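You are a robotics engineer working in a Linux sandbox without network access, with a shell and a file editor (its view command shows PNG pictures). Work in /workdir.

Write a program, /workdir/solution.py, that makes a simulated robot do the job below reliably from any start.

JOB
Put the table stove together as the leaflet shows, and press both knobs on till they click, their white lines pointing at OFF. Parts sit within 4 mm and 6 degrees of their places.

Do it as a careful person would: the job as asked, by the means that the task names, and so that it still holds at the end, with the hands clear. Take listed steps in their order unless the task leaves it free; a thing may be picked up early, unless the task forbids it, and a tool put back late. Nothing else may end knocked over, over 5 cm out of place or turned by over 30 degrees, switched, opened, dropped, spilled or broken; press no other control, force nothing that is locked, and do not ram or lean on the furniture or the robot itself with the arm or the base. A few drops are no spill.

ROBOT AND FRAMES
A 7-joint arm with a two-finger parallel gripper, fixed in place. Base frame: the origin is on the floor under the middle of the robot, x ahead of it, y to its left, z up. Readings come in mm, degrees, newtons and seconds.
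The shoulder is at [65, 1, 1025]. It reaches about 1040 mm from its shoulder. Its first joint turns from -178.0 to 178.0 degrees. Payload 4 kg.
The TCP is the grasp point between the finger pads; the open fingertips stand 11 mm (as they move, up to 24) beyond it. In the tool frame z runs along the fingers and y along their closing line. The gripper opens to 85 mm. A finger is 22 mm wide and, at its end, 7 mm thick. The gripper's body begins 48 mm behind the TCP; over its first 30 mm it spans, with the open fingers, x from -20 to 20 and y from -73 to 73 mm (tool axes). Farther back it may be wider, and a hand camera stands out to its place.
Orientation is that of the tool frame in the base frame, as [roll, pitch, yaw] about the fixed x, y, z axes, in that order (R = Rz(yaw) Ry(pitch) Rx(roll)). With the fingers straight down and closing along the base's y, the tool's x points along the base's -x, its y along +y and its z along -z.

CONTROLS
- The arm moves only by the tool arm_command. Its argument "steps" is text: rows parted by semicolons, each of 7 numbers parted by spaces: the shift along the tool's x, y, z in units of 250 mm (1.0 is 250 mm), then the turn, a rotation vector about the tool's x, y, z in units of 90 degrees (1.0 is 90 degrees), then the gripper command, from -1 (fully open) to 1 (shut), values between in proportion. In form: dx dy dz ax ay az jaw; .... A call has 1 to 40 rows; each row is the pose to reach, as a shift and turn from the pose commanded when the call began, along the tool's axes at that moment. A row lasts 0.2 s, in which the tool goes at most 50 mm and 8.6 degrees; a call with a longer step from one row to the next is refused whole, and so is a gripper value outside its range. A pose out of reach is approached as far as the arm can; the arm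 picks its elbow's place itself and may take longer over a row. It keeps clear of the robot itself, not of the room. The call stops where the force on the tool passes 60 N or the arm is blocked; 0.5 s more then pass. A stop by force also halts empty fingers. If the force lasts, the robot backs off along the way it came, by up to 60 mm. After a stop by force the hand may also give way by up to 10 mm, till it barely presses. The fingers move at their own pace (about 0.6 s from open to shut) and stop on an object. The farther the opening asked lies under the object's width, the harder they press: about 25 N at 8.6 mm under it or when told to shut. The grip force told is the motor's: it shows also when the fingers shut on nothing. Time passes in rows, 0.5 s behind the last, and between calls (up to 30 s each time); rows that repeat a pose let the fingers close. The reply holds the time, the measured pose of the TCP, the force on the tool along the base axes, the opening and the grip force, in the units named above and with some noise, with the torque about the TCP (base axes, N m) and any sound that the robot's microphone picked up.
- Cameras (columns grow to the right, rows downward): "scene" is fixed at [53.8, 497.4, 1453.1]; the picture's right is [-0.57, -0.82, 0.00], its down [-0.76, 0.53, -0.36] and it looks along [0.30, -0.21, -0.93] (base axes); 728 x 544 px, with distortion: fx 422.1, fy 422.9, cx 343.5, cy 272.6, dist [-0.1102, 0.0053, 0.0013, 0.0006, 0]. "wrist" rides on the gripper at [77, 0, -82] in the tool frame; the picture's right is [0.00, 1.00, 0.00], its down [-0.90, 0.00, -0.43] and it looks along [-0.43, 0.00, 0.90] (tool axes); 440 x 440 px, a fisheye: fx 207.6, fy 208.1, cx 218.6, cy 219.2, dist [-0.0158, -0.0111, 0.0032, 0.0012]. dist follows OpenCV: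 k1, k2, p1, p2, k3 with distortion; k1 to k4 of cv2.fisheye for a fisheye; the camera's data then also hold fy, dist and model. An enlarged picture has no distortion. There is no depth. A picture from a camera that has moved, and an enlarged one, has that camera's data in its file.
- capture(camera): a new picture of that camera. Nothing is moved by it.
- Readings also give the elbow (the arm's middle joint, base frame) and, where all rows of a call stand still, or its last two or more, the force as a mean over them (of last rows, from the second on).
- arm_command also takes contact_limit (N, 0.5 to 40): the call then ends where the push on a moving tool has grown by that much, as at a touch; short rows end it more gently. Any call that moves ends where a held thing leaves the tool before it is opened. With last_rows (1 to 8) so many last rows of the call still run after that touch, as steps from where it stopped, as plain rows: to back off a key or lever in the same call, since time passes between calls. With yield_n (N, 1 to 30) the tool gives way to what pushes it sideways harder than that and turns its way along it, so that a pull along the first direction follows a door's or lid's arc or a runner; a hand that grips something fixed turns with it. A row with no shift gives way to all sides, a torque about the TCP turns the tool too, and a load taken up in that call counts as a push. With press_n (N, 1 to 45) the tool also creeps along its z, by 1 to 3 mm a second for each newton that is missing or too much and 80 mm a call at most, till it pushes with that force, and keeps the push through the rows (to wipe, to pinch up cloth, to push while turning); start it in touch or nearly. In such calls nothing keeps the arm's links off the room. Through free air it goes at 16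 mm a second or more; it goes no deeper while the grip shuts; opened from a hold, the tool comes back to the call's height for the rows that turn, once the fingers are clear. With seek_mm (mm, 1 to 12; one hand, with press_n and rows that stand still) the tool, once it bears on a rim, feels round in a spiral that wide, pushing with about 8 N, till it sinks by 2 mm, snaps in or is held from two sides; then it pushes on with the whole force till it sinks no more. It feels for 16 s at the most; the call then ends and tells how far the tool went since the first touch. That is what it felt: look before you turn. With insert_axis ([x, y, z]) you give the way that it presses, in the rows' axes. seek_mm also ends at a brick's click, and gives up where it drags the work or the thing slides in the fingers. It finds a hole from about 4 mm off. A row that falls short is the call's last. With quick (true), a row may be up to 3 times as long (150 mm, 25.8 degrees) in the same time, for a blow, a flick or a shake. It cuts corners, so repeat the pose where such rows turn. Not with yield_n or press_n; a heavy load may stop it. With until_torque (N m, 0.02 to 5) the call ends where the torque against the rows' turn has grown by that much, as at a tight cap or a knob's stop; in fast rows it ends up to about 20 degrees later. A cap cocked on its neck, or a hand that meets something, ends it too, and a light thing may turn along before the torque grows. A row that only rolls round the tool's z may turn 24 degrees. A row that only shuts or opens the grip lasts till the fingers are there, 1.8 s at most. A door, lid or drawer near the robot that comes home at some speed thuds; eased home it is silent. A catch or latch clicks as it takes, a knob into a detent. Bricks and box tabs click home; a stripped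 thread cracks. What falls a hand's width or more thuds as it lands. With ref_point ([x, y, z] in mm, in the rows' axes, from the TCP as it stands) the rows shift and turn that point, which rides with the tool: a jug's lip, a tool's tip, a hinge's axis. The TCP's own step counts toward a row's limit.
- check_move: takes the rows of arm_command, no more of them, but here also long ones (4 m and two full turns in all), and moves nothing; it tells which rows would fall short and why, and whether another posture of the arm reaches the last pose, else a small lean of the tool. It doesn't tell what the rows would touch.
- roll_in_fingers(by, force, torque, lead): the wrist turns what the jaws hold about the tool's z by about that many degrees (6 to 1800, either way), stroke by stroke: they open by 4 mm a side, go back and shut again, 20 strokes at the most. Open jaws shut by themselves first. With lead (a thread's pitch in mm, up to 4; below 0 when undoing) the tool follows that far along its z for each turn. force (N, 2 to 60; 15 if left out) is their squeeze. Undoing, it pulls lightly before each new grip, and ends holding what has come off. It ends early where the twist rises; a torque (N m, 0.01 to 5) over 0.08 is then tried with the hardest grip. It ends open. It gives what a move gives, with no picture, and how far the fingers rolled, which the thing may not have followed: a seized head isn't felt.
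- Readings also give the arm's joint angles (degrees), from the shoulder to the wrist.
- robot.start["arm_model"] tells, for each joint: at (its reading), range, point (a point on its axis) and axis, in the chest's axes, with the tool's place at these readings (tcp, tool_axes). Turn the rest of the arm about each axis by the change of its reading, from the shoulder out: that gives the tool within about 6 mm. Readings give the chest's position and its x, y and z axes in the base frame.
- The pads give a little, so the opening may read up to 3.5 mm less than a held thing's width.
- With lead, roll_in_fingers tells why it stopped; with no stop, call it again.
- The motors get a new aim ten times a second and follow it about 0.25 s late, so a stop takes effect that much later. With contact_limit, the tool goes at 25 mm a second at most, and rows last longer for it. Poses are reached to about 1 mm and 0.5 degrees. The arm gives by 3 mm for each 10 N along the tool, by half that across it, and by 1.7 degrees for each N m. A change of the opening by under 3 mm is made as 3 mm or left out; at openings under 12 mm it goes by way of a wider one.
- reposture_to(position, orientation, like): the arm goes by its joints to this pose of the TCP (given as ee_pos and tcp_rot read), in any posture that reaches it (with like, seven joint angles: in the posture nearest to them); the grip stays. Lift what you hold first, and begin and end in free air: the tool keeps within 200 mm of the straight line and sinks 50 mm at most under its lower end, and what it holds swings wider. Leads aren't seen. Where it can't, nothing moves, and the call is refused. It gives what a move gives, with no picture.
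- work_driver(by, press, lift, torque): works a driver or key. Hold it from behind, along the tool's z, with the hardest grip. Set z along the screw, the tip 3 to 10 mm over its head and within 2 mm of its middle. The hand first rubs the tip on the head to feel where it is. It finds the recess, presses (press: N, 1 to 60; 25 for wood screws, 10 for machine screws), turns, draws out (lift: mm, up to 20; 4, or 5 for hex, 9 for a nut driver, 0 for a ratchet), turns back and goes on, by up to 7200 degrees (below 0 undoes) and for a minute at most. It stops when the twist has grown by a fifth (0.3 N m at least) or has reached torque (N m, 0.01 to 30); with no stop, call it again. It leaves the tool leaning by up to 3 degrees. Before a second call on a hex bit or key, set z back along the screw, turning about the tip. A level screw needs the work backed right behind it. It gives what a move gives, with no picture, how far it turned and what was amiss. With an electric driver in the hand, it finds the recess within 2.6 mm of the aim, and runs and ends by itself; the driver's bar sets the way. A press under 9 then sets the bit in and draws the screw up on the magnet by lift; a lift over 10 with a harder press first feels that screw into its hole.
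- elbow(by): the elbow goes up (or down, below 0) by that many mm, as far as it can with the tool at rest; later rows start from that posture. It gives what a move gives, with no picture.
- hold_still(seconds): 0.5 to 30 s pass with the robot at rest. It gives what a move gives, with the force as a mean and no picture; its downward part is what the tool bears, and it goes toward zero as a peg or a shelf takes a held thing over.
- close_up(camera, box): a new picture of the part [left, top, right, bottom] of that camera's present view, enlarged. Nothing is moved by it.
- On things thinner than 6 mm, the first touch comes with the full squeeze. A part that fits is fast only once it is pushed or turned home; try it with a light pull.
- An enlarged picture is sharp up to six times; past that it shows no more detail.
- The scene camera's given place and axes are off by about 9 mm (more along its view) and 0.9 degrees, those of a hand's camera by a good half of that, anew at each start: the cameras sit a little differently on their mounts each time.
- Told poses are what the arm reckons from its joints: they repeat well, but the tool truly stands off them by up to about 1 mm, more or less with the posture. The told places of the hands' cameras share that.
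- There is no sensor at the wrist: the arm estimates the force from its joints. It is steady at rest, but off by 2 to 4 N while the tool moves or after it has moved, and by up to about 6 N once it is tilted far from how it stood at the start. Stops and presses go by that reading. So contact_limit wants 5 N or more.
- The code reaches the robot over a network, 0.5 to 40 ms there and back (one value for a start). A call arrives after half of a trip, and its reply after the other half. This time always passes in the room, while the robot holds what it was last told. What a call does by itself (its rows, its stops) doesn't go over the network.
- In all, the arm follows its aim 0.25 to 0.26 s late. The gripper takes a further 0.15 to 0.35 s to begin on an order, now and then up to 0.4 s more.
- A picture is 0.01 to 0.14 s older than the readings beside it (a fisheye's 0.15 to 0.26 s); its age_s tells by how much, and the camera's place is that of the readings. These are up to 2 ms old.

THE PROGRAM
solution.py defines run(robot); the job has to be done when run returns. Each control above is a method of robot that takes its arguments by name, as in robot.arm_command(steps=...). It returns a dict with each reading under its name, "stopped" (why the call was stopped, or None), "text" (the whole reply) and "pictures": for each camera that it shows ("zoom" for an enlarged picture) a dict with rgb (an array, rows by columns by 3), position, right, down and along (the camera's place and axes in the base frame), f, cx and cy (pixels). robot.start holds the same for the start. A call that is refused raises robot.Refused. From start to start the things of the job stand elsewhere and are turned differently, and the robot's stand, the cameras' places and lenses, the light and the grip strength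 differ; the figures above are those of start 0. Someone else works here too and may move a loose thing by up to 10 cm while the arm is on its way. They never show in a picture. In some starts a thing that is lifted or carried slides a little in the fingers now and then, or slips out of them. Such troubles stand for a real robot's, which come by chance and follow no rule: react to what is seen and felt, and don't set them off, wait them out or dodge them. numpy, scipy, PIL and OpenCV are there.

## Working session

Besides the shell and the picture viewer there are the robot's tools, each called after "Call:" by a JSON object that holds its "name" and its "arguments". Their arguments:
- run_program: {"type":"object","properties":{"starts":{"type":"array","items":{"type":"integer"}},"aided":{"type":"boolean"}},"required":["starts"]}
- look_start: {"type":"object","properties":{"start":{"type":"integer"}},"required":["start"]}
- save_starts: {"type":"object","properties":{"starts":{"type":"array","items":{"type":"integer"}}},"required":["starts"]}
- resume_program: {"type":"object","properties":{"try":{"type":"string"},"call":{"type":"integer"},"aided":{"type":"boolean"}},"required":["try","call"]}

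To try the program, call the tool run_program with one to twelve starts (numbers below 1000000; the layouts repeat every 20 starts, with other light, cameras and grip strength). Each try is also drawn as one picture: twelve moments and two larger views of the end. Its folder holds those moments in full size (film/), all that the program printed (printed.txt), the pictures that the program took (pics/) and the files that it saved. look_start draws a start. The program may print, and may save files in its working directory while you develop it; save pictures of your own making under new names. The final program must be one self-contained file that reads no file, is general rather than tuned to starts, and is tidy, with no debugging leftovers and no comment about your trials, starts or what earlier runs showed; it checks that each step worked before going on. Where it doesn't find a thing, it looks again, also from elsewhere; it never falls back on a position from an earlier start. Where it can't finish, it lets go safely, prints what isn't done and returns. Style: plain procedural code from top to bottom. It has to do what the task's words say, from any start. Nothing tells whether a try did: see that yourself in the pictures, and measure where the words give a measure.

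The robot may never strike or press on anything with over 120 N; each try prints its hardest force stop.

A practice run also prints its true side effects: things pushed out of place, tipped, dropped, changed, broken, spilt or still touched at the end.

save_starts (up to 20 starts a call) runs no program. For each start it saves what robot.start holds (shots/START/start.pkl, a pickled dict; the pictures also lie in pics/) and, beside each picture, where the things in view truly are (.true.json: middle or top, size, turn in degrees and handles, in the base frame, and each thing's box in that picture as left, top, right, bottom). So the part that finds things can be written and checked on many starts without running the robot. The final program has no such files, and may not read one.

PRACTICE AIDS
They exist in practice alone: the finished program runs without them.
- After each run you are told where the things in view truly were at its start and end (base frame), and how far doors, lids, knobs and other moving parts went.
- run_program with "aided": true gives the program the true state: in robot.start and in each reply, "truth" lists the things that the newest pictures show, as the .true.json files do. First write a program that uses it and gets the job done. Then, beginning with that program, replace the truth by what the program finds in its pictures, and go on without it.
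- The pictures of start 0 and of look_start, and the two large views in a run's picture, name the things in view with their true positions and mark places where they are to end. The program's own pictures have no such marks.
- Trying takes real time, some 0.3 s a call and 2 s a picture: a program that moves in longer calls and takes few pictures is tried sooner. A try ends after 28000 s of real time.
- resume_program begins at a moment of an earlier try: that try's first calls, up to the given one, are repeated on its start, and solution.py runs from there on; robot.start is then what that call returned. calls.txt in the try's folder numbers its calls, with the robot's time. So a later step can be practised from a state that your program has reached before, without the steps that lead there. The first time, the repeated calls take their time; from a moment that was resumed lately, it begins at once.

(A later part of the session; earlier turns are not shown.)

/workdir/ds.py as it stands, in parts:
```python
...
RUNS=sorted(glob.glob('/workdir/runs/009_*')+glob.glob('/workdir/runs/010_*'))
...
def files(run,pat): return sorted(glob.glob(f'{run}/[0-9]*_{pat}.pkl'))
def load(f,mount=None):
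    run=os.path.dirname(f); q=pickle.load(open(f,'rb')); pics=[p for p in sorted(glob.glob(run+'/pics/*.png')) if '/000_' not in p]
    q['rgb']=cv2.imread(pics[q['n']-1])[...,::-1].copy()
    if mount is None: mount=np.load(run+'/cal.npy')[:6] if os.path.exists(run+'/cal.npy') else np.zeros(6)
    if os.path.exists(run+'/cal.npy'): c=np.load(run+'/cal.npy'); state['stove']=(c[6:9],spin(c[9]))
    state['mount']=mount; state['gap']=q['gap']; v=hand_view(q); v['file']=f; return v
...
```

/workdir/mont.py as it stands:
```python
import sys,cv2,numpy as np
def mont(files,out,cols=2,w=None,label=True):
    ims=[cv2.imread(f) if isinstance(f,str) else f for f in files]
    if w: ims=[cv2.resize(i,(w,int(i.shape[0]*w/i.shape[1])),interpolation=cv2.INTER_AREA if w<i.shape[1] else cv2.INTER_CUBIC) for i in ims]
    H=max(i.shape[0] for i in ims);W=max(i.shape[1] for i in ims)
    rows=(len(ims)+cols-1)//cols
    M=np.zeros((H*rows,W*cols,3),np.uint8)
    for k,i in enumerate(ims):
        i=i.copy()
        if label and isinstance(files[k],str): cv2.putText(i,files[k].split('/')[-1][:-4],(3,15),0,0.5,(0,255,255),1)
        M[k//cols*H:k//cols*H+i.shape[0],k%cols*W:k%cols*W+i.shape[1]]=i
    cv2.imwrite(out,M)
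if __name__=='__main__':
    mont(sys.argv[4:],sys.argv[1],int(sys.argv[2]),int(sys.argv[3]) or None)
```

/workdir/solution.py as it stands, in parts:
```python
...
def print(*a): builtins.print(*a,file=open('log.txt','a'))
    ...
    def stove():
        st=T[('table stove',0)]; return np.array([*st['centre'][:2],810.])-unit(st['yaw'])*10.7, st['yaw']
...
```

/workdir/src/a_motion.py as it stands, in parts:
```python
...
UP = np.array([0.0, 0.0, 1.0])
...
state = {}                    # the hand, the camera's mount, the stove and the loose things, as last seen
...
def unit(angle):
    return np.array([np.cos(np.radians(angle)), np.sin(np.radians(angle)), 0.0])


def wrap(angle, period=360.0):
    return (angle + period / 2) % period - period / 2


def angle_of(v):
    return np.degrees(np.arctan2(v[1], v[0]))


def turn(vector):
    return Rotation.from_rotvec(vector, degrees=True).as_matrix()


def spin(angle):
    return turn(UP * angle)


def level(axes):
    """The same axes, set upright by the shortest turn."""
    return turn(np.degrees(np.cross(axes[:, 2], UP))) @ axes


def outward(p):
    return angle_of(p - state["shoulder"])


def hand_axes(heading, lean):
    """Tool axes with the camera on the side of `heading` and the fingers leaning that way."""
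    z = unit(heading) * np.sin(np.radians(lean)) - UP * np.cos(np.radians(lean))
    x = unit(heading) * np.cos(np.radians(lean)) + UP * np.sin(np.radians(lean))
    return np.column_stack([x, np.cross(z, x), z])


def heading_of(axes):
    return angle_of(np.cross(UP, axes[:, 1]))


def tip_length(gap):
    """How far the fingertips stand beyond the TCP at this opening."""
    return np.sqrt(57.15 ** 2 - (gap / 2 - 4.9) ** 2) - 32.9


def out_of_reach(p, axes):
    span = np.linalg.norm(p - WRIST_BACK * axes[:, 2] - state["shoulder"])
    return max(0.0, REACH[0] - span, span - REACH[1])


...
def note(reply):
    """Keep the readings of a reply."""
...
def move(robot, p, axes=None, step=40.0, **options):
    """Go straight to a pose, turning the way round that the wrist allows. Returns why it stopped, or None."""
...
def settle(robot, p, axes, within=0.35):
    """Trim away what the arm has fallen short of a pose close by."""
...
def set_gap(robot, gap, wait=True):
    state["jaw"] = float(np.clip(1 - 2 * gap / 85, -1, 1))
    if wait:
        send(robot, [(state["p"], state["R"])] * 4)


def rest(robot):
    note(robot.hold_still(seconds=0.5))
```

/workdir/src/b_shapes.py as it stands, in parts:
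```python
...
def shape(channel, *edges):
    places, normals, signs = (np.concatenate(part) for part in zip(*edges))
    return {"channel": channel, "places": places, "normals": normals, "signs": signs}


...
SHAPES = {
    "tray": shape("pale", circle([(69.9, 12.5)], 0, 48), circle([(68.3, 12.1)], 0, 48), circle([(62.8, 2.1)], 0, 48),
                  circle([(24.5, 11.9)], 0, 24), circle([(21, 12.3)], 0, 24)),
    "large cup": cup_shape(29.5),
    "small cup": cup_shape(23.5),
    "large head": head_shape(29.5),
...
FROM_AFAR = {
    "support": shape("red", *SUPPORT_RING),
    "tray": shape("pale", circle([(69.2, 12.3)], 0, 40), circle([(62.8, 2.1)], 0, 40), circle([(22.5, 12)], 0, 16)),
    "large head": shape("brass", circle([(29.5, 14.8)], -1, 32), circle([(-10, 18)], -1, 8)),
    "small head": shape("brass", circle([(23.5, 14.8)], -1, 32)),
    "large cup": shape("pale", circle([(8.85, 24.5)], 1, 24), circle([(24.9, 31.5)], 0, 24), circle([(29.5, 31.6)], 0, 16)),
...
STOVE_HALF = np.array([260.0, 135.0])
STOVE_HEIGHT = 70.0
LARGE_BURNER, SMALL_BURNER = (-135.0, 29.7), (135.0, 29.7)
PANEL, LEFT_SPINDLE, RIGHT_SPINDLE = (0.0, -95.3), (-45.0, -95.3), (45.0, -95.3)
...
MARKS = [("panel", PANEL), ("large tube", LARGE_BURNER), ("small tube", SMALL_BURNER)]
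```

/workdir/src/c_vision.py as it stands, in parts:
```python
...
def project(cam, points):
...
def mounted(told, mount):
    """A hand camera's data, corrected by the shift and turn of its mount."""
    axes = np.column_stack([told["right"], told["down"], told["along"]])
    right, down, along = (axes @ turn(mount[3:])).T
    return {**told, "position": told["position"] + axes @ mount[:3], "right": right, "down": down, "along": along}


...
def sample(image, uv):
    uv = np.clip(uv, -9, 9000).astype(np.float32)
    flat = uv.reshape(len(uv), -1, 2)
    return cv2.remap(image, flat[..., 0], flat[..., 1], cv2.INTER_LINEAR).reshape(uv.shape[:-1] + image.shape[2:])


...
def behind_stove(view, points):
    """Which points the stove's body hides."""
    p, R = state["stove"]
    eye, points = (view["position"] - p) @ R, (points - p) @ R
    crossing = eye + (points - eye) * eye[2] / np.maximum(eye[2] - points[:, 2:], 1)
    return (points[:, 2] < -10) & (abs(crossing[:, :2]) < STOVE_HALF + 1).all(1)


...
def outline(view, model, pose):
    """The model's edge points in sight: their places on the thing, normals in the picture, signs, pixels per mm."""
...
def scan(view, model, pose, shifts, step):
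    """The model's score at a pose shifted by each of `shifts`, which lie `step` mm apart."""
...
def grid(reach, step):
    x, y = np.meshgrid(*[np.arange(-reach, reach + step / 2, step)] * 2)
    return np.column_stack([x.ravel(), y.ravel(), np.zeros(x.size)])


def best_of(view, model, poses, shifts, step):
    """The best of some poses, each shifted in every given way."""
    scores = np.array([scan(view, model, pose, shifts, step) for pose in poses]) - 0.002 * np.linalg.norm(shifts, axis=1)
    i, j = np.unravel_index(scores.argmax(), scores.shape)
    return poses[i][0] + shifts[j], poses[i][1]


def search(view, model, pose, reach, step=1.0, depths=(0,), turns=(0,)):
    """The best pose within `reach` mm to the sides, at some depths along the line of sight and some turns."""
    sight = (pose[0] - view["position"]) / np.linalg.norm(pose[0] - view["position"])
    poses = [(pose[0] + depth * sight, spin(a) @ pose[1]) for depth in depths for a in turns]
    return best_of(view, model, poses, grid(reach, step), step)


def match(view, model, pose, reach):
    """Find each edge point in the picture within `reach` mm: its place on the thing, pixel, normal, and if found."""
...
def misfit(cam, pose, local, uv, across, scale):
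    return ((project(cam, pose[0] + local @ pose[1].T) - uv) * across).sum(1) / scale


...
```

```bash
cd /workdir && python3 - <<'E'
import sys; sys.path.insert(0,'/workdir')
from ds import *
for run in RUNS[:6]:
  for f in files(run,'wide_pan_support'):
    v=load(f); st=state['stove']; eye=(v['position']-st[0])@st[1]
    if eye[0]<300: continue
    G=grid(60,1); G=np.c_[np.full(len(G),272.),G[:,0]+50,G[:,1]-35]; P=st[0]+G@st[1].T; im=sample(v['rgb'],project(v,P).reshape(121,121,2)).reshape(-1,3).astype(float)+5
    m=(im[:,1]>1.6*im[:,2]); print(run[-7:],eye,G[m].mean(0) if m.any() else None,m.sum())
E
cat > src/d_look.py <<'E'


# ---------------------------------------------------------------- looking

def look(robot, at=None, radius=0.0):
    """A picture of the hand camera: the whole of it, or an enlargement of a ball round a point."""
    if at is not None:
        axes = state["R"] @ state["camera axes"]
        lens = mounted({**state["lens"], "position": state["p"] + state["R"] @ state["camera at"],
                        **dict(zip(("right", "down", "along"), axes.T))}, state["mount"])
        sides = np.cross(at - lens["position"], axes.T[:2])
        sides *= radius / np.linalg.norm(sides, axis=1)[:, None]
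        uv = project(lens, at + np.vstack([sides, -sides]))
        middle, half = (uv.min(0) + uv.max(0)) / 2, max(37, np.ptp(uv, axis=0).max() / 2)
        size = np.array(lens["rgb"].shape[1::-1])
        if np.linalg.norm(middle - size / 2) + half < 0.55 * size[0] and half < 0.36 * size[0]:
            box = [int(v) for v in (*np.maximum(middle - half, 0), *np.minimum(middle + half, size))]
            return hand_view(robot.close_up(camera="wrist", box=box)["pictures"]["zoom"])
    return hand_view(robot.capture(camera="wrist")["pictures"]["wrist"])


def look_at(robot, kind, pose, margin=6.0):
    radius, height = SIZES[kind]
    return look(robot, pose[0] + pose[1][:, 2] * height / 2, np.hypot(radius, height / 2) + margin)


def travel(robot, p, axes):
    """Take the empty hand to a pose over the top of everything that can stand on the stove."""
    z = state["stove"][0][2] + 120
    stopped = state["p"][2] < z - 5 and move(robot, np.array([*state["p"][:2], z]))
    stopped = stopped or move(robot, np.array([*p[:2], max(z, p[2])]), axes)
    stopped = stopped or (p[2] < z and move(robot, p, axes, step=25))
    rest(robot)
    return stopped


def face(robot, at, distance, heading, lean):
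    """Bring the hand camera to look at a point, leaning the hand as near to `lean` as the arm's reach allows."""
    def pose(lean):
        axes = hand_axes(heading, lean)
        return at - axes @ (distance * state["camera axes"][:, 2] + state["camera at"]), axes

    return travel(robot, *pose(min(range(-10, 50, 5), key=lambda a: abs(a - lean) + out_of_reach(*pose(a)))))


def measure(robot, kind, pose, reach, turns=None, tilt=1e-3):
    """Find a thing that stands within `reach` mm of a pose. Returns its pose and the share of its edges found."""
    view = look_at(robot, kind, pose, reach)
    turns = TURNS.get(kind, (0,)) if turns is None else turns
    if kind in FROM_AFAR:
        pose, reach = search(view, FROM_AFAR[kind], pose, reach, 1.5), 2.1
    pose = search(view, SHAPES[kind], pose, reach, 0.7, (-3, 0, 3), turns)
    return refine(view, SHAPES[kind], pose, (4, 4, 2, tilt, tilt, 3 if kind in TURNS else 1e-3))


# ---------------------------------------------------------------- the stove and the camera's mount

def on_stove(at, z=0.0, yaw=0.0):
    p, R = state["stove"]
    return p + R @ np.array([*at, z]), R @ spin(yaw)


def set_stove(p, yaw):
    """Keep the stove's pose, and the direction square to it that leads away from the robot."""
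    state["stove"] = p, spin(yaw)
    state["away"] = outward(p) + wrap(yaw + 90 - outward(p), 180)


def beside_stove(right, away, z):
    return state["stove"][0] + unit(state["away"] - 90) * right + unit(state["away"]) * away + UP * z


def red_patch(view, z):
    """The largest red patch that a picture shows at this height: its middle, direction, length and width."""
    points = UP * z + grid(1100, 4)
    side = int(np.sqrt(len(points)))
    sight = points - view["position"]
    r, g, b = sample(view["rgb"], project(view, points).reshape(side, side, 2)).reshape(-1, 3).T + 5.0
    red = (r > 1.5 * g) & (g < 1.3 * b) & (sight @ view["along"] > 0.45 * np.linalg.norm(sight, axis=1))
    brush = cv2.getStructuringElement(cv2.MORPH_ELLIPSE, (11, 11))
    count, labels = cv2.connectedComponents(cv2.morphologyEx(red.astype(np.uint8).reshape(side, side), cv2.MORPH_OPEN, brush))
    if count < 2:
        return None
    largest = labels.ravel() == 1 + np.bincount(labels.ravel())[1:].argmax()
    middle, size, angle = cv2.minAreaRect(points[largest, :2].astype(np.float32))
    return np.array([*middle, z]), angle + 90 * (size[1] > size[0]), max(size) + 4, min(size) + 4


def see_stove(robot):
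    """From above the stove, take its pose from its red top, and tell its front by the white dots round the spindles."""
    view = look(robot)
    patch = red_patch(view, state["stove"][0][2])
    if patch is None:
        return False
    middle, yaw, length, width = patch
    whole = 1.7 < length / width < 2.0 and 0.7 < length / RED_LENGTH < 1.4
    middle = view["position"] + (middle - view["position"]) * (RED_LENGTH / length if whole else 1)
    for way in (yaw, yaw + 180):
        set_stove(middle, way)
        view = look_at(robot, "panel", on_stove(PANEL), 25)
        pose = search(view, SHAPES["panel"], on_stove(PANEL), 25, 1.5, (-16, -8, 0, 8, 16), (-2, 0, 2))
        (p, R), quality = refine(view, SHAPES["panel"], pose, (5, 5, 10, 1e-3, 1e-3, 3))
        if whole and quality > 0.7:
            set_stove(p - R @ np.array([*PANEL, 0]), angle_of(R[:, 0]))
            return True
    return False


def find_stove(robot):
    """Go where the scene camera, or else the hand camera, shows a large red patch, and make sure of it."""
    height = max(state["p"][2], WORK_HEIGHT + 280)
    for bearing in (None, None, 45, 0, 90, -45, 135, -90):
        if bearing is None:
            view = robot.capture(camera="scene")["pictures"]["scene"]
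        else:
            spot = state["shoulder"] + unit(bearing) * 420
            move(robot, np.array([*spot[:2], height]), hand_axes(bearing, 30))
            rest(robot)
            view = look(robot)
        patch = red_patch(view, WORK_HEIGHT)
        if patch is None or patch[2] < 200:
            continue
        set_stove(*patch[:2])
        for right, away in ((0, -90), (0, -90), (70, -50), (-70, -120)):
            spot = beside_stove(right, away, 0)
            move(robot, np.array([*spot[:2], height]), hand_axes(state["away"], 25))
            rest(robot)
            if see_stove(robot):
                return True
    return False


def calibrate(robot):
    """Look at the stove's dots and tubes from all round, and solve for the stove's pose and the camera's mount."""
    guess = np.r_[state["mount"], state["stove"][0], angle_of(state["stove"][1][:, 0])]
    sightings = []

    def residuals(x):
        errors = [misfit(mounted(told, x[:6]), (x[6:9], spin(x[9])), *edges) * 6 / np.sqrt(len(edges[0]))
                  for told, edges in sightings]
        return np.concatenate(errors + [(x - guess) / (6, 6, 6, 0.7, 0.7, 0.7, 20, 20, 20, 5)])

    for twist, lean, back, distance in ((0, 25, 60, 230), (0, 45, 0, 260), (0, -5, 150, 200), (-90, 10, 110, 200),
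                                        (90, 10, 110, 200), (165, 0, 130, 220)):
        face(robot, beside_stove(0, -back, 0), distance, state["away"] + twist, lean)
        for kind, at in MARKS:
            view = look_at(robot, kind, on_stove(at), 14)
            pose = search(view, SHAPES[kind], on_stove(at), 18, 1.0, range(-18, 19, 6))
            pose, quality = refine(view, SHAPES[kind], pose, (5, 5, 5, 1e-3, 1e-3, 3 if kind == "panel" else 1e-3))
            if quality > 0.75:
                local, uv, across, found, scale = match(view, SHAPES[kind], pose, 0.6)
                sightings.append((view["told"], (local[found] + [*at, 0], uv[found], across[found], scale)))
        solution = least_squares(residuals, guess)
        while np.sum(solution.fun ** 2) > 36 * len(sightings) + 40:
            ends = np.cumsum([0] + [len(edges[0]) for _, edges in sightings])
            sightings.pop(int(np.argmax([np.sum(solution.fun[a:b] ** 2) for a, b in zip(ends, ends[1:])])))
            solution = least_squares(residuals, guess)
        state["mount"] = solution.x[:6]
        set_stove(solution.x[6:9], solution.x[9])
    return len(sightings) >= 9


# ---------------------------------------------------------------- the loose parts

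def apart(a, b):
    return np.linalg.norm((a["pose"][0] - b["pose"][0])[:2]) > 0.8 * (SIZES[a["kind"]][0] + SIZES[b["kind"]][0])


def in_sight(view, thing, reach):
    """Whether a thing lies within `reach` of the point under the camera, with little of it hidden."""
    model = FROM_AFAR[thing["kind"]]
    near = np.linalg.norm((thing["pose"][0] - view["position"])[:2]) < reach
    return near and len(outline(view, model, thing["pose"])[0]) > 0.75 * len(model["signs"])


def look_around(robot, fallen=None):
    """Bring the list of loose parts up to date with what lies under the camera. A part of the kind `fallen` is
    sought on top of the stove as well."""
    view = look(robot)
    below = np.array([*view["position"][:2], state["stove"][0][2] - STOVE_HEIGHT])
    reach = 0.85 * (view["position"][2] - below[2])
    seen = []
    for tile in below + grid(reach + 25, 50):
        if np.linalg.norm(tile - below) > reach + 45:
            continue
        inside = (abs((tile - state["stove"][0]) @ state["stove"][1])[:2] < STOVE_HALF).all()
        tries = [(kind, tile) for kind in FROM_AFAR] + [(fallen, tile + UP * STOVE_HEIGHT)] * bool(fallen and inside)
        for kind, p in tries:
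            for span, step in ((25, 2.5), (3, 1.0)):
                scores = scan(view, FROM_AFAR[kind], (p, np.eye(3)), grid(span, step), step)
                p = p + grid(span, step)[scores.argmax()]
                if scores.max() < 0.25:
                    break
            seen.append({"kind": kind, "pose": (p, np.eye(3)), "score": scores.max()})
    burners = [on_stove(at)[0] for at in (LARGE_BURNER, SMALL_BURNER)]
    seen = [thing for thing in seen if thing["score"] > 0.47
            and np.linalg.norm(thing["pose"][0] - burners, axis=1).min() > 15]
    earlier = [thing for thing in state["loose"] if not in_sight(view, thing, reach - 15)]
    kept = []
    for thing in sorted(seen, key=lambda thing: -thing["score"]):
        if all(apart(thing, other) for other in kept):
            kept.append(thing)
    kept = [thing for thing in kept if in_sight(view, thing, reach)]
    for thing in kept:
        if thing["kind"] in ("support", "knob"):
            thing["pose"] = search(view, SHAPES[thing["kind"]], thing["pose"], 2, 2.0, turns=TURNS[thing["kind"]][::2])
    state["loose"] = []
    for thing in sorted(kept + earlier, key=lambda thing: -thing["score"]):
        if all(apart(thing, other) for other in state["loose"]):
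            state["loose"].append(thing)


def look_down(robot, at, heading=None, fallen=None):
    at = np.array([*at[:2], state["stove"][0][2] - STOVE_HEIGHT])
    face(robot, at, 320, state["away"] if heading is None else heading, 25)
    look_around(robot, fallen)


def known(kind):
    return sorted((thing for thing in state["loose"] if thing["kind"] == kind), key=lambda thing: -thing["score"])


def seek_part(robot, kind, last):
    """Look for a part until one is known: round where it was last, all over the table, then from other sides."""
    spots = [] if last is None else [(last - unit(state["away"]) * 50, 0)]
    spots += [(beside_stove(*at, 0), 0) for at in SURVEY + [(0, -40)]]
    spots += [(beside_stove(right, away, 0), twist) for right, away, twist in
              ((-180, -310, 0), (180, -310, 0), (0, -200, 90), (-300, -200, -70), (300, -200, 70), (-340, 90, -30), (340, 90, 30))]
    for spot, twist in spots:
        if known(kind):
            break
        look_down(robot, spot, state["away"] + twist, kind)
    return known(kind)
E
cat > src/e_job.py <<'E'


# ---------------------------------------------------------------- choosing a grip

def posts(things):
    """Upright cylinders (x, y, top, radius) that enclose some things and what stands out of the stove."""
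    rows = [[*on_stove(at, z)[0], radius] for at, z, radius in STOVE_POSTS]
    for thing in things:
        (p, R), (radius, height) = thing["pose"], SIZES[thing["kind"]]
        if thing["kind"] == "support":
            rows += [[*(p + R @ unit(a) * r + UP * height), 13] for a in (0, 90, 180, 270) for r in (53, 78)]
            radius, height = 80, 6
        rows.append([*(p + UP * height), radius])
    return np.array(rows)


def hand_points(gap):
    """Points on the outside of the fingers, the gripper, the wrist and the camera, in tool axes."""
    tip, half = tip_length(gap), gap / 2
    slices = [(-11, 11, half + 7, tip), (-11, 11, half + 11, tip - 12), (-11, 11, half + 16, tip - 25),
              (-19, 19, half + 32, tip - 40), (-20, 20, half + 32, -55), (-40, 40, 40, -78), (-45, 45, 45, -160),
              (-55, 55, 55, -310), (50, 98, 22, -64)]
    return np.array([(x, y, z) for x0, x1, w, z in slices for x in (x0, (x0 + x1) / 2, x1) for y in (-w, 0, w)])


def crowding(points, obstacles, bounds):
    """By how much points come closer than is comfortable to obstacles, the stove or the edge of the known space."""
    def distance(out):
        return np.linalg.norm(np.maximum(out, 0), axis=-1) + np.minimum(out.max(-1), 0)

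    aside = np.linalg.norm(points[:, None, :2] - obstacles[:, :2], axis=2) - obstacles[:, 3]
    to_things = distance(np.stack([aside, points[:, None, 2] - obstacles[:, 2]], -1)).min()
    local = (points - state["stove"][0]) @ spin(state["away"] - 90)
    to_stove = distance(np.column_stack([abs(local[:, :2]) - STOVE_HALF, local[:, 2]])).min()
    beyond = max(0, bounds[0] - local[:, 0].min(), local[:, 0].max() - bounds[1], local[:, 1].max() - bounds[2])
    return max(0, 12 - to_things) ** 2 / 4 + max(0, 14 - to_stove) ** 2 / 4 + beyond / 2


def grip_pose(kind, base, heading, lean):
    """The hand's pose when it holds a part whose base is here. A support is held by the arm nearest the wrist."""
    width, tips = GRIPS[kind]
    axes = hand_axes(heading, lean)
    if kind == "support":
        return base - unit(heading) * 54 + UP * 59 - axes[:, 2] * (tip_length(width) - 11), axes
    return base + UP * (tips + 11 * abs(np.sin(np.radians(lean)))) - axes[:, 2] * tip_length(width), axes


def plan_grip(thing, seat):
    """The heading and lean to take a part with, and the heading to set it down with."""
    kind, (base, R) = thing["kind"], thing["pose"]
    obstacles = posts([other for other in state["loose"] + state["placed"] if other is not thing])
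    points = hand_points(GRIPS[kind][0] + OPENING)
    spots = [((other["pose"][0] - state["stove"][0]) @ spin(state["away"] - 90), SIZES[other["kind"]][0])
             for other in state["loose"] + [thing]]
    state["bounds"] = (min(state["bounds"][0], *(p[0] - r for p, r in spots)),
                       max(state["bounds"][1], *(p[0] + r for p, r in spots)), state["bounds"][2])

    def cost(base, heading, lean, behind):
        p, axes = grip_pose(kind, base, heading, lean)
        twist = abs(wrap(heading - outward(p)))
        bounds = (*state["bounds"][:2], max(state["bounds"][2], behind))
        eye = {"position": p + axes @ state["camera at"] + UP * 20}
        hidden = behind_stove(eye, base + SIZES[kind][0] * np.array([unit(a) for a in range(0, 360, 45)])).mean()
        return (10 * (out_of_reach(p, axes) + out_of_reach(p + UP * 70, axes)) + 0.04 * twist + max(0, twist - 160)
                + 12 * hidden + crowding(p + points @ axes.T, obstacles, bounds))

    yaw, seat_yaw = angle_of(R[:, 0]), angle_of(seat[1][:, 0])
    if kind == "knob":
        choices = [([yaw + a], [seat_yaw + a]) for a in (0, 180)]
    elif kind == "support":
        choices = [(yaw + np.arange(0, 360, 90), seat_yaw + np.arange(0, 360, 90))]
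    else:
        choices = [(state["away"] + np.arange(-165, 166, 15), outward(seat[0]) + np.array([0, -30, 30]))]
    behind, plans = spots[-1][0][1] + spots[-1][1] + 30, []
    for lean in range(-12, 46, 3):
        for takes, sets in choices:
            take = min((cost(base, heading, lean, behind), heading) for heading in takes)
            put = min((cost(seat[0], heading, lean, 0), heading) for heading in sets)
            plans.append((take[0] + put[0] + abs(lean), take[1], lean, put[1]))
    return min(plans)[1:]


# ---------------------------------------------------------------- taking a part

def held_pose():
    return state["p"] + state["R"] @ state["held"][0], state["R"] @ state["held"][1]


def set_held(pose):
    state["held"] = (pose[0] - state["p"]) @ state["R"], state["R"].T @ pose[1]


def hand_pose_for(pose):
    """Where the hand must be for the part that it holds to have this pose."""
    axes = pose[1] @ state["held"][1].T
    return pose[0] - axes @ state["held"][0], axes


def holds(kind):
    return GRIPS[kind][0] - min(4, GRIPS[kind][0] / 2) < state["gap"] < GRIPS[kind][0] + 4


def check_hold(robot, kind):
    """See how the part lies in the fingers, where it may have slid or swung. False if it is not there."""
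    rest(robot)
    if not holds(kind):
        return False
    (p, R), axes = held_pose(), state["R"]
    view = look_at(robot, kind, (p, R), 10)
    pads = state["p"] + axes[:, 2] * (tip_length(state["gap"]) - 6)
    swings = [turn(axes[:, 1] * a) for a in ((0,) if kind == "cap" else range(-12, 13, 2))]
    poses = [(pads + swing @ (p - pads), swing @ R @ spin(a)) for swing in swings for a in (-2.5, 0, 2.5)]
    pose = best_of(view, SHAPES[kind], poses, grid(7, 0.7) @ axes.T[[0, 2, 1]], 0.7)
    slack = (3, 2, 3, 1, 1 if kind == "cap" else 4, 3 if kind in TURNS else 1e-3)
    pose, quality = refine(view, SHAPES[kind], pose, slack, axes)
    if quality > 0.55:
        set_held(pose)
    return True


def let_go(robot, kind):
    """Open the fingers, which is safe only with the part standing, and draw the hand up."""
    set_gap(robot, GRIPS[kind][0] + OPENING)
    move(robot, state["p"] + UP * 65, step=20)
    set_gap(robot, min(85, GRIPS[kind][0] + 40), wait=False)
    state["held"] = None


def approach(robot, thing, seat):
    """Bring the open fingers over a part and measure it. Returns the part, as it now lies, and the plan to grip it."""
    kind = thing["kind"]
    heading, lean, _ = plan_grip(thing, seat)
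    set_gap(robot, min(85, GRIPS[kind][0] + 40), wait=False)
    for _ in range(3):
        p, axes = grip_pose(kind, thing["pose"][0], heading, lean)
        if np.linalg.norm((p - state["p"])[:2]) < 25 and abs(wrap(heading - heading_of(state["R"]))) < 20:
            move(robot, p + UP * 75, axes)
            rest(robot)
        else:
            travel(robot, p + UP * 75, axes)
        look_around(robot)
        pose, quality = measure(robot, kind, thing["pose"], 12, tilt=2)
        seen = {"kind": kind, "pose": pose, "score": quality}
        if quality < 0.65:
            state["loose"] = [other for other in state["loose"] if other["kind"] != kind or apart(other, thing)]
            return None, None
        thing = seen
        state["loose"] = [other for other in state["loose"] if apart(other, thing)] + [thing]
        plan = plan_grip(thing, seat)
        if abs(wrap(plan[0] - heading)) < 16 and abs(plan[1] - lean) < 7:
            return thing, plan
        heading, lean, _ = plan
    return None, None


def take(robot, thing, plan):
    """Look once more from just above the part, grip it and lift it. True if it is in the hand."""
    kind, (heading, lean, _) = thing["kind"], plan
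    width, tips = GRIPS[kind]
    above = UP * (SIZES[kind][1] - tips + 9)
    p, axes = grip_pose(kind, thing["pose"][0], heading, lean)
    set_gap(robot, width + OPENING, wait=False)
    stopped = move(robot, p + above + UP * 20, axes, step=15) or move(robot, p + above, axes, step=10, contact_limit=10)
    rest(robot)
    pose, quality = measure(robot, kind, thing["pose"], 4, turns=(-2, 0, 2), tilt=2)
    if stopped or quality < 0.6:
        move(robot, state["p"] + UP * 60, step=20)
        return False
    if kind in ("support", "knob"):
        heading += wrap(angle_of(pose[1][:, 0]) - heading, 90)
    p, axes = grip_pose(kind, pose[0], heading, lean)
    settle(robot, p + above, axes)
    move(robot, p, axes, step=3, contact_limit=8)
    if state["p"][2] > p[2] + 2.5:
        move(robot, state["p"] + UP * 60, step=20)
        return False
    settle(robot, p, axes, 0.6)
    set_gap(robot, 0)
    state["loose"] = [other for other in state["loose"] if other is not thing]
    set_held((pose[0] - axes[:, 1] * ((pose[0] - state["p"]) @ axes[:, 1]), pose[1]))
    if holds(kind) and not move(robot, state["p"] + UP * 20, step=10) and check_hold(robot, kind):
        return True
    put_back(robot, kind)
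    return False


def put_back(robot, kind):
    """Lower whatever the fingers still hold until it stands, and let go."""
    rest(robot)
    if holds(kind):
        move(robot, state["p"] - UP * (held_pose()[0][2] - state["stove"][0][2] + STOVE_HEIGHT + 2), step=3, contact_limit=7)
    let_go(robot, kind)


# ---------------------------------------------------------------- setting a part in its place

def carry(robot, kind, goal):
    """Carry the part, upright and just high enough, to above a pose. Returns why it stopped, or None."""
    p, R = held_pose()
    obstacles = posts(state["loose"] + state["placed"])
    path = np.linspace(p[:2], goal[0][:2], 40)
    gaps = np.linalg.norm(path[:, None] - obstacles[:, :2], axis=2).min(0) - obstacles[:, 3] - SIZES[kind][0]
    swings = kind == "support"
    z = max(state["stove"][0][2] + 14, *obstacles[gaps < (120 if swings else 25), 2], goal[0][2]) + (26 if swings else 16)
    return (move(robot, *hand_pose_for((np.array([*p[:2], z]), level(R))), step=20)
            or move(robot, *hand_pose_for((np.array([*goal[0][:2], z]), goal[1])), step=30))


def aim(robot, kind, at, seat, heading):
    """Carry the part up to its seat and measure what it goes on. Returns the seat as seen, or None."""
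    mark, z = GOES_ON[kind]
    mark = f"{'large' if at == LARGE_BURNER else 'small'} tube" if mark == "tube" else mark
    back = 0 if kind == "support" else SIZES[kind][0] + min(SIZES[mark][0], 30) + 8
    R = level(held_pose()[1])
    R = spin(heading - heading_of(state["R"])) @ R
    if kind in ("support", "knob"):
        R = spin(wrap(angle_of(seat[1][:, 0]) - angle_of(R[:, 0]), 90)) @ R
    for further in (0, 25):
        if carry(robot, kind, (seat[0] - unit(heading) * (back + further), R)) or not check_hold(robot, kind):
            return None
        (p, _), quality = measure(robot, mark, on_stove(at, z), 6 + further)
        if quality > 0.6:
            return p + UP * (SEATS[kind][0] - z), R
    return None


def lower(robot, kind, seat):
    """Set the part down on its seat until it touches. Returns how far above the seat it came to a stop."""
    hover = seat[0] + UP * (SEATS[kind][1] + 4), seat[1]
    p, axes = hand_pose_for(hover)
    over = np.array([*p[:2], max(p[2], state["p"][2])])
    if move(robot, over, axes, step=20) or move(robot, p, axes, step=8, contact_limit=10) or settle(robot, p, axes):
        return None
    for _ in range(2):
        move(robot, p - UP * (SEATS[kind][1] + 9), axes, step=1.5, contact_limit=6)
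        if not holds(kind):
            return None
        if held_pose()[0][2] - seat[0][2] < SEATED:
            break
    return held_pose()[0][2] - seat[0][2]


def feel_for_seat(robot):
    """Let the part feel its way from a rim into its seat."""
    down = [float(v) for v in -UP @ state["R"]]
    send(robot, [(state["p"], state["R"])] * 3, press_n=10, seek_mm=3, insert_axis=down)


def press_home(robot):
    """Push straight down, harder and harder, until a click is heard; then ease off."""
    rest(robot)
    for _ in range(14):
        reply = send(robot, [(state["p"] - UP * 1.5, state["R"])] * 3)
        clicked = any(sound in reply["text"].partition("heard")[2] for sound in ("snap", "click"))
        if clicked or reply["stopped"] or state["force"][2] > 42:
            break
    send(robot, [(state["p"] + UP * 0.25 * max(state["force"][2] - 4, 0), state["R"])] * 2)
    return clicked


def set_in_place(robot, kind, at, seat, heading):
    """Bring the held part to its seat and push it home. True if it got there."""
    for _ in range(3):
        goal = aim(robot, kind, at, seat, heading)
        if goal is None:
            return False
        R = level(held_pose()[1])
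        goal = goal[0], spin(wrap(angle_of(goal[1][:, 0]) - angle_of(R[:, 0]))) @ R
        height = lower(robot, kind, goal)
        if height is not None and height > SEATED and check_hold(robot, kind) and held_pose()[0][2] - goal[0][2] > SEATED:
            feel_for_seat(robot)
        if not holds(kind):
            return False
        if held_pose()[0][2] - goal[0][2] < SEATED and (kind != "knob" or press_home(robot)):
            return True
        move(robot, state["p"] + UP * (SEATS[kind][1] + 6), step=5)
    return False


def inspect(robot, kind, seat):
    """Measure the part on the stove. Returns it, if it is seen, and whether it sits as it should."""
    rest(robot)
    pose, quality = measure(robot, kind, seat, 8, turns=None if "head" in kind else (-6, -3, 0, 3, 6), tilt=3)
    if quality < 0.45:
        return None, False
    off = pose[0] - seat[0]
    tilt = np.degrees(np.arccos(min(1, pose[1][2, 2])))
    yaw = wrap(angle_of(pose[1][:, 0]) - angle_of(seat[1][:, 0]), 90) if kind in ("support", "knob") else 0
    fits = np.linalg.norm(off[:2]) < 3.6 and abs(off[2]) < 3.5 and tilt < 4 and abs(yaw) < 5
    return {"kind": kind, "pose": pose, "score": quality}, fits


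# ---------------------------------------------------------------- the job

def fit_part(robot, kind, at, count):
    """Put one of the `count` loose parts of a kind in its place. True once it is seen to sit there."""
    last = None
    for _ in range(7):
        seat = on_stove(at, SEATS[kind][0], {"support": 45, "knob": 90}.get(kind, 0))
        choice = seek_part(robot, kind, last)[:count]
        if not choice:
            return False
        thing = min(choice, key=lambda thing: np.linalg.norm(thing["pose"][0] - seat[0]))
        last = origin = thing["pose"][0]
        thing, plan = approach(robot, thing, seat)
        if thing is None or not take(robot, thing, plan):
            continue
        taken = held_pose()
        if set_in_place(robot, kind, at, seat, plan[2]):
            let_go(robot, kind)
            thing, fits = inspect(robot, kind, seat)
            if fits:
                state["placed"].append(thing)
                return True
            state["loose"] += [thing] if thing else []
            last = seat[0]
        else:
            last = held_pose()[0]
            if holds(kind) and not carry(robot, kind, (origin, level(taken[1]))):
                last = origin
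            put_back(robot, kind)
    return False


def begin(robot):
    note(robot.start)
    lens = robot.start["pictures"]["wrist"]
    chest = np.array(robot.start["chest position"])
    first, second = robot.start["arm_model"]["point"][:2]
    state.update({"shoulder": chest + [first[0], first[1], second[2]], "jaw": -1.0, "held": None,
                  "lens": lens, "mount": np.zeros(6), "camera at": (lens["position"] - state["p"]) @ state["R"],
                  "camera axes": state["R"].T @ np.column_stack([lens["right"], lens["down"], lens["along"]]),
                  "loose": [], "placed": [], "bounds": (-STOVE_HALF[0] - 60, STOVE_HALF[0] + 60, STOVE_HALF[1] + 45)})


def run(robot):
    begin(robot)
    if not (find_stove(robot) and calibrate(robot)):
        print("Not done: the stove was not found; nothing has been put on it.")
        return
    for spot in SURVEY:
        look_down(robot, beside_stove(*spot, 0))
    steps = list(STEPS)
    while steps and fit_part(robot, *steps[0], [kind for kind, _ in steps].count(steps[0][0])):
        steps.pop(0)
    face(robot, beside_stove(0, -60, 0), 300, state["away"], 25)
    if steps:
        print("Not done:", ", ".join(kind for kind, _ in steps))
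    else:
        print("The stove is put together, with both knobs at OFF.")
E
python3 - <<'E'
s=open('/workdir/src/b_shapes.py').read()
s+='''STOVE_POSTS = [(LARGE_BURNER, 14, 19), (SMALL_BURNER, 14, 19), (LEFT_SPINDLE, 14, 3), (RIGHT_SPINDLE, 14, 3),
               ((268, 68), -20, 18)]
RED_LENGTH = 499.0
WORK_HEIGHT = 800.0

SIZES = {"tray": (70, 12.5), "large cup": (29.5, 32), "small cup": (23.5, 32), "large head": (29.5, 19),
         "small head": (23.5, 19), "cap": (14, 19), "support": (90, 64), "knob": (20, 26),
         "panel": (82, 0), "dots": (36, 0), "large tube": (19, 14), "small tube": (19, 14)}
TURNS = {"large head": np.arange(0, 10, 1.5), "small head": np.arange(0, 10, 1.5), "support": np.arange(0, 90, 1.5),
         "knob": np.arange(0, 360, 4)}
GRIPS = {"tray": (48, 3.5), "large cup": (59, 17), "small cup": (47, 17), "large head": (59, 7), "small head": (47, 7),
         "cap": (28, 9), "support": (5, 48), "knob": (12, 11)}
SEATS = {"tray": (0, 14), "large cup": (2, 12), "small cup": (2, 12), "large head": (28, 7), "small head": (28, 7),
         "cap": (39, 9), "support": (0, 13), "knob": (1, 13)}
GOES_ON = {"tray": ("tube", 0), "large cup": ("tube", 0), "small cup": ("tube", 0), "large head": ("large cup", 2),
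           "small head": ("small cup", 2), "cap": ("large head", 28), "support": ("tray", 0), "knob": ("dots", 0)}
OPENING = 15.0
SEATED = 2.8
SURVEY = [(-360, -10), (-330, -235), (0, -235), (330, -235), (360, -10)]
STEPS = [("tray", LARGE_BURNER), ("tray", SMALL_BURNER), ("large cup", LARGE_BURNER), ("small cup", SMALL_BURNER),
         ("large head", LARGE_BURNER), ("small head", SMALL_BURNER), ("cap", LARGE_BURNER),
         ("support", LARGE_BURNER), ("support", SMALL_BURNER), ("knob", LEFT_SPINDLE), ("knob", RIGHT_SPINDLE)]
'''
open('/workdir/src/b_shapes.py','w').write(s)
E
cat > src/z_dev.py <<'E'


# ---- dev logging
import builtins, pickle, time, traceback
np.set_printoptions(precision=1, suppress=True, linewidth=200)
_L = open("log.txt", "a"); _D = [0]; _N = [0]; _T = [0.0]; _C = [0]
def _log(*a): builtins.print(" " * _D[0] + f"[{_C[0]} p{_N[0]}]", *a, file=_L, flush=True)
def _f(v):
    if isinstance(v, dict) and "kind" in v: return f"<{v['kind']} {_f(v['pose'])} s{v['score']:.2f}>"
    if isinstance(v, tuple) and len(v) == 2 and getattr(v[1], "shape", 0) == (3, 3):
        return f"{v[0]}y{angle_of(v[1][:, 0]):.1f}t{np.degrees(np.arccos(min(1, abs(v[1][2, 2])))):.1f}"
    if isinstance(v, (tuple, list)): return "(" + " ".join(_f(x) for x in v) + ")"
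    if isinstance(v, (float, np.floating)): return f"{v:.2f}"
    if isinstance(v, str): return v[:160]
    return str(v)
def _wrap(name, show=lambda a, k: _f([x for x in a[1:] if getattr(x, "shape", 0) != (3, 3)]), extra=lambda: "", enter=False):
    fn = globals()[name]
    def w(*a, **k):
        if enter: _log(">", name, show(a, k))
        _D[0] += 1
        try: r = fn(*a, **k)
        finally: _D[0] -= 1
        _log(name, "" if enter else show(a, k), "->", _f(r), extra()); return r
    globals()[name] = w
_hv = hand_view
def hand_view(picture):
    v = _hv(picture); _N[0] += 1
    pickle.dump({"told": {k: x for k, x in picture.items() if k != "rgb"}, "state": {k: x for k, x in state.items() if k != "lens"}}, open(f"v{_N[0]:03d}.pkl", "wb"))
    cv2.imwrite(f"v{_N[0]:03d}.jpg", picture["rgb"][..., ::-1], [cv2.IMWRITE_JPEG_QUALITY, 96])
    return v
_rf = refine
def refine(view, model, pose, *a):
    r = _rf(view, model, pose, *a); state["q"] = r[1]; return r
_send = send
def send(robot, poses, **o):
    r = _send(robot, poses, **o)
    if (r["stopped"] and "contact_limit" not in o) or "heard" in r["text"] or "press_n" in o: _log("STOP" if r["stopped"] else "text", (r["stopped"] or "")[:200], r["text"].partition("heard")[2][:60], state["p"], state["force"], state["gap"])
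    return r
_none = lambda a, k: ""
_wrap("fit_part", enter=True)
_wrap("see_stove", extra=lambda: _f(state["stove"]))
_wrap("calibrate", extra=lambda: f"{_f(state['stove'])} {np.round(state['mount'], 2).tolist()}")
_wrap("look_around", _none, lambda: " ".join(f"{t['kind']}{t['pose'][0][:2].round().astype(int).tolist()}{t['score']:.2f}" for t in state["loose"]))
_wrap("measure", lambda a, k: _f(a[1:4]))
_wrap("plan_grip", _none)
_wrap("check_hold", _none, lambda: f"{state['held'][0]} tilt {np.degrees(np.cross(UP, held_pose()[1][:, 2]) @ state['R'])} q {state.get('q', 0):.2f} gap {state['gap']}")
for _n in ("take", "set_in_place", "inspect", "put_back"): _wrap(_n, _none)
_wrap("lower", _none, lambda: f"{held_pose()[0]} F{state['force']}")
for _n in ("feel_for_seat", "press_home"): _wrap(_n, _none, lambda: f"{held_pose()[0]} F{state['force']}")
class _R:
    def __init__(s, r): s.r = r; s.start = r.start; s.Refused = r.Refused
    def __getattr__(s, n):
        def f(**k):
            _C[0] += 1; r = getattr(s.r, n)(**k); _T[0] = r.get("t", _T[0]); return r
        return f
_run = run
def run(robot):
    t0 = time.process_time()
    try: _run(_R(robot))
    except Exception: _log(traceback.format_exc()); print(traceback.format_exc()[-600:])
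    _log("END", _T[0], "cpu", round(time.process_time() - t0))
E
cat > build.sh <<'E'
#!/bin/bash
cd /workdir; cat src/a_motion.py src/b_shapes.py src/c_vision.py src/d_look.py src/e_job.py > solution.py
[ "$1" = final ] || cat src/z_dev.py $2 >> solution.py
python3 -m py_compile solution.py && wc -l solution.py
E
chmod +x build.sh; ./build.sh
```

```text
_start0 [400.28 128.41 175.05] [272.    79.59 -28.23] 360
start14 [507.53  74.49 167.04] [272.    81.1  -30.94] 252
_start5 [367.8  -88.52 178.07] [272.    93.87 -45.79] 63
_start1 [433.63  36.98 137.06] [272.    81.3  -29.11] 259
start10 [404.43   1.15 147.04] [272.    79.96 -40.08] 77
1042 solution.py
```

```bash
cd /workdir && sed -i 's/((268, 68), -20, 18)/((270, 80), -25, 14)/' src/b_shapes.py && ./build.sh
```

```text
1042 solution.py
```

Call:
{"name": "run_program", "arguments": {"starts": [24,34]}}

```text
start 24: the program ran to its end; ended at 383 s after 323 calls; force stops 0; side effects: none; picture: runs/011_start24/film.png
truly, at the start (base frame, mm): table stove middle [444.0, 445.0, 782.0], turned -46.0 degrees; drip tray middle [51.0, 601.0, 746.0], turned 122.0 degrees; large burner cup middle [153.0, 458.0, 756.0], turned 62.0 degrees; large burner head middle [243.0, 357.0, 749.0], turned -69.0 degrees; pan support middle [304.0, 848.0, 772.0], turned -40.0 degrees; drip tray middle [635.0, -26.0, 746.0], turned -27.0 degrees; small burner cup middle [440.0, 99.0, 756.0], turned 87.0 degrees; small burner head middle [368.0, 156.0, 749.0], turned -31.0 degrees; pan support middle [755.0, 168.0, 772.0], turned -30.0 degrees; simmer cap middle [190.0, 305.0, 749.0], turned -48.0 degrees; stove knob middle [236.0, 243.0, 753.0], turned 110.0 degrees; stove knob middle [320.0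, 218.0, 753.0], turned -50.0 degrees
truly, at the end (base frame, mm): table stove middle [444.0, 445.0, 782.0], turned -46.0 degrees; drip tray middle [51.0, 601.0, 746.0], turned 122.0 degrees; large burner cup middle [153.0, 458.0, 756.0], turned 62.0 degrees; large burner head middle [243.0, 357.0, 749.0], turned -69.0 degrees; pan support middle [304.0, 848.0, 772.0], turned -40.0 degrees; drip tray middle [635.0, -14.0, 746.0], turned -15.0 degrees; small burner cup middle [440.0, 99.0, 756.0], turned 87.0 degrees; small burner head middle [368.0, 156.0, 749.0], turned -31.0 degrees; pan support middle [755.0, 168.0, 772.0], turned -30.0 degrees; simmer cap middle [190.0, 305.0, 749.0], turned -48.0 degrees; stove knob middle [236.0, 243.0, 753.0], turned 110.0 degrees; stove knob middle [320.0, 218.0, 753.0], turned -50.0 degrees
Not done: tray, tray, large cup, small cup, large head, small head, cap, support, support, knob, knob

start 34: the program ran to its end; ended at 732 s after 605 calls; force stops 0; side effects: none; picture: runs/011_start34/film.png
truly, at the start (base frame, mm): table stove middle [449.0, 584.0, 782.0], turned -44.0 degrees; drip tray middle [-20.0, 711.0, 746.0], turned -119.0 degrees; large burner cup middle [124.0, 550.0, 756.0], turned -142.0 degrees; large burner head middle [245.0, 485.0, 749.0], turned -50.0 degrees; pan support middle [165.0, 872.0, 772.0], turned -115.0 degrees; drip tray middle [710.0, 114.0, 746.0], turned -149.0 degrees; small burner cup middle [498.0, 228.0, 756.0], turned -157.0 degrees; small burner head middle [602.0, 250.0, 749.0], turned -14.0 degrees; pan support middle [886.0, 324.0, 772.0], turned 96.0 degrees; simmer cap middle [93.0, 612.0, 749.0], turned 56.0 degrees; stove knob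 middle [377.0, 403.0, 753.0], turned 127.0 degrees; stove knob middle [396.0, 287.0, 753.0], turned 155.0 degrees
truly, at the end (base frame, mm): table stove middle [449.0, 584.0, 782.0], turned -44.0 degrees; drip tray middle [365.0, 706.0, 816.0], turned -142.0 degrees; large burner cup middle [365.0, 705.0, 828.0], turned -155.0 degrees; large burner head middle [365.0, 706.0, 847.0], turned -60.0 degrees; pan support middle [365.0, 707.0, 842.0], turned -134.0 degrees; drip tray middle [560.0, 520.0, 816.0], turned -119.0 degrees; small burner cup middle [560.0, 520.0, 828.0], turned -142.0 degrees; small burner head middle [560.0, 519.0, 847.0], turned 1.0 degrees; pan support middle [891.0, 335.0, 772.0], turned 96.0 degrees; simmer cap middle [366.0, 706.0, 858.0], turned 32.0 degrees; stove knob middle [377.0, 403.0, 753.0], turned 127.0 degrees; stove knob middle [396.0, 287.0, 753.0], turned 155.0 degrees
Not done: support, support, knob, knob
```

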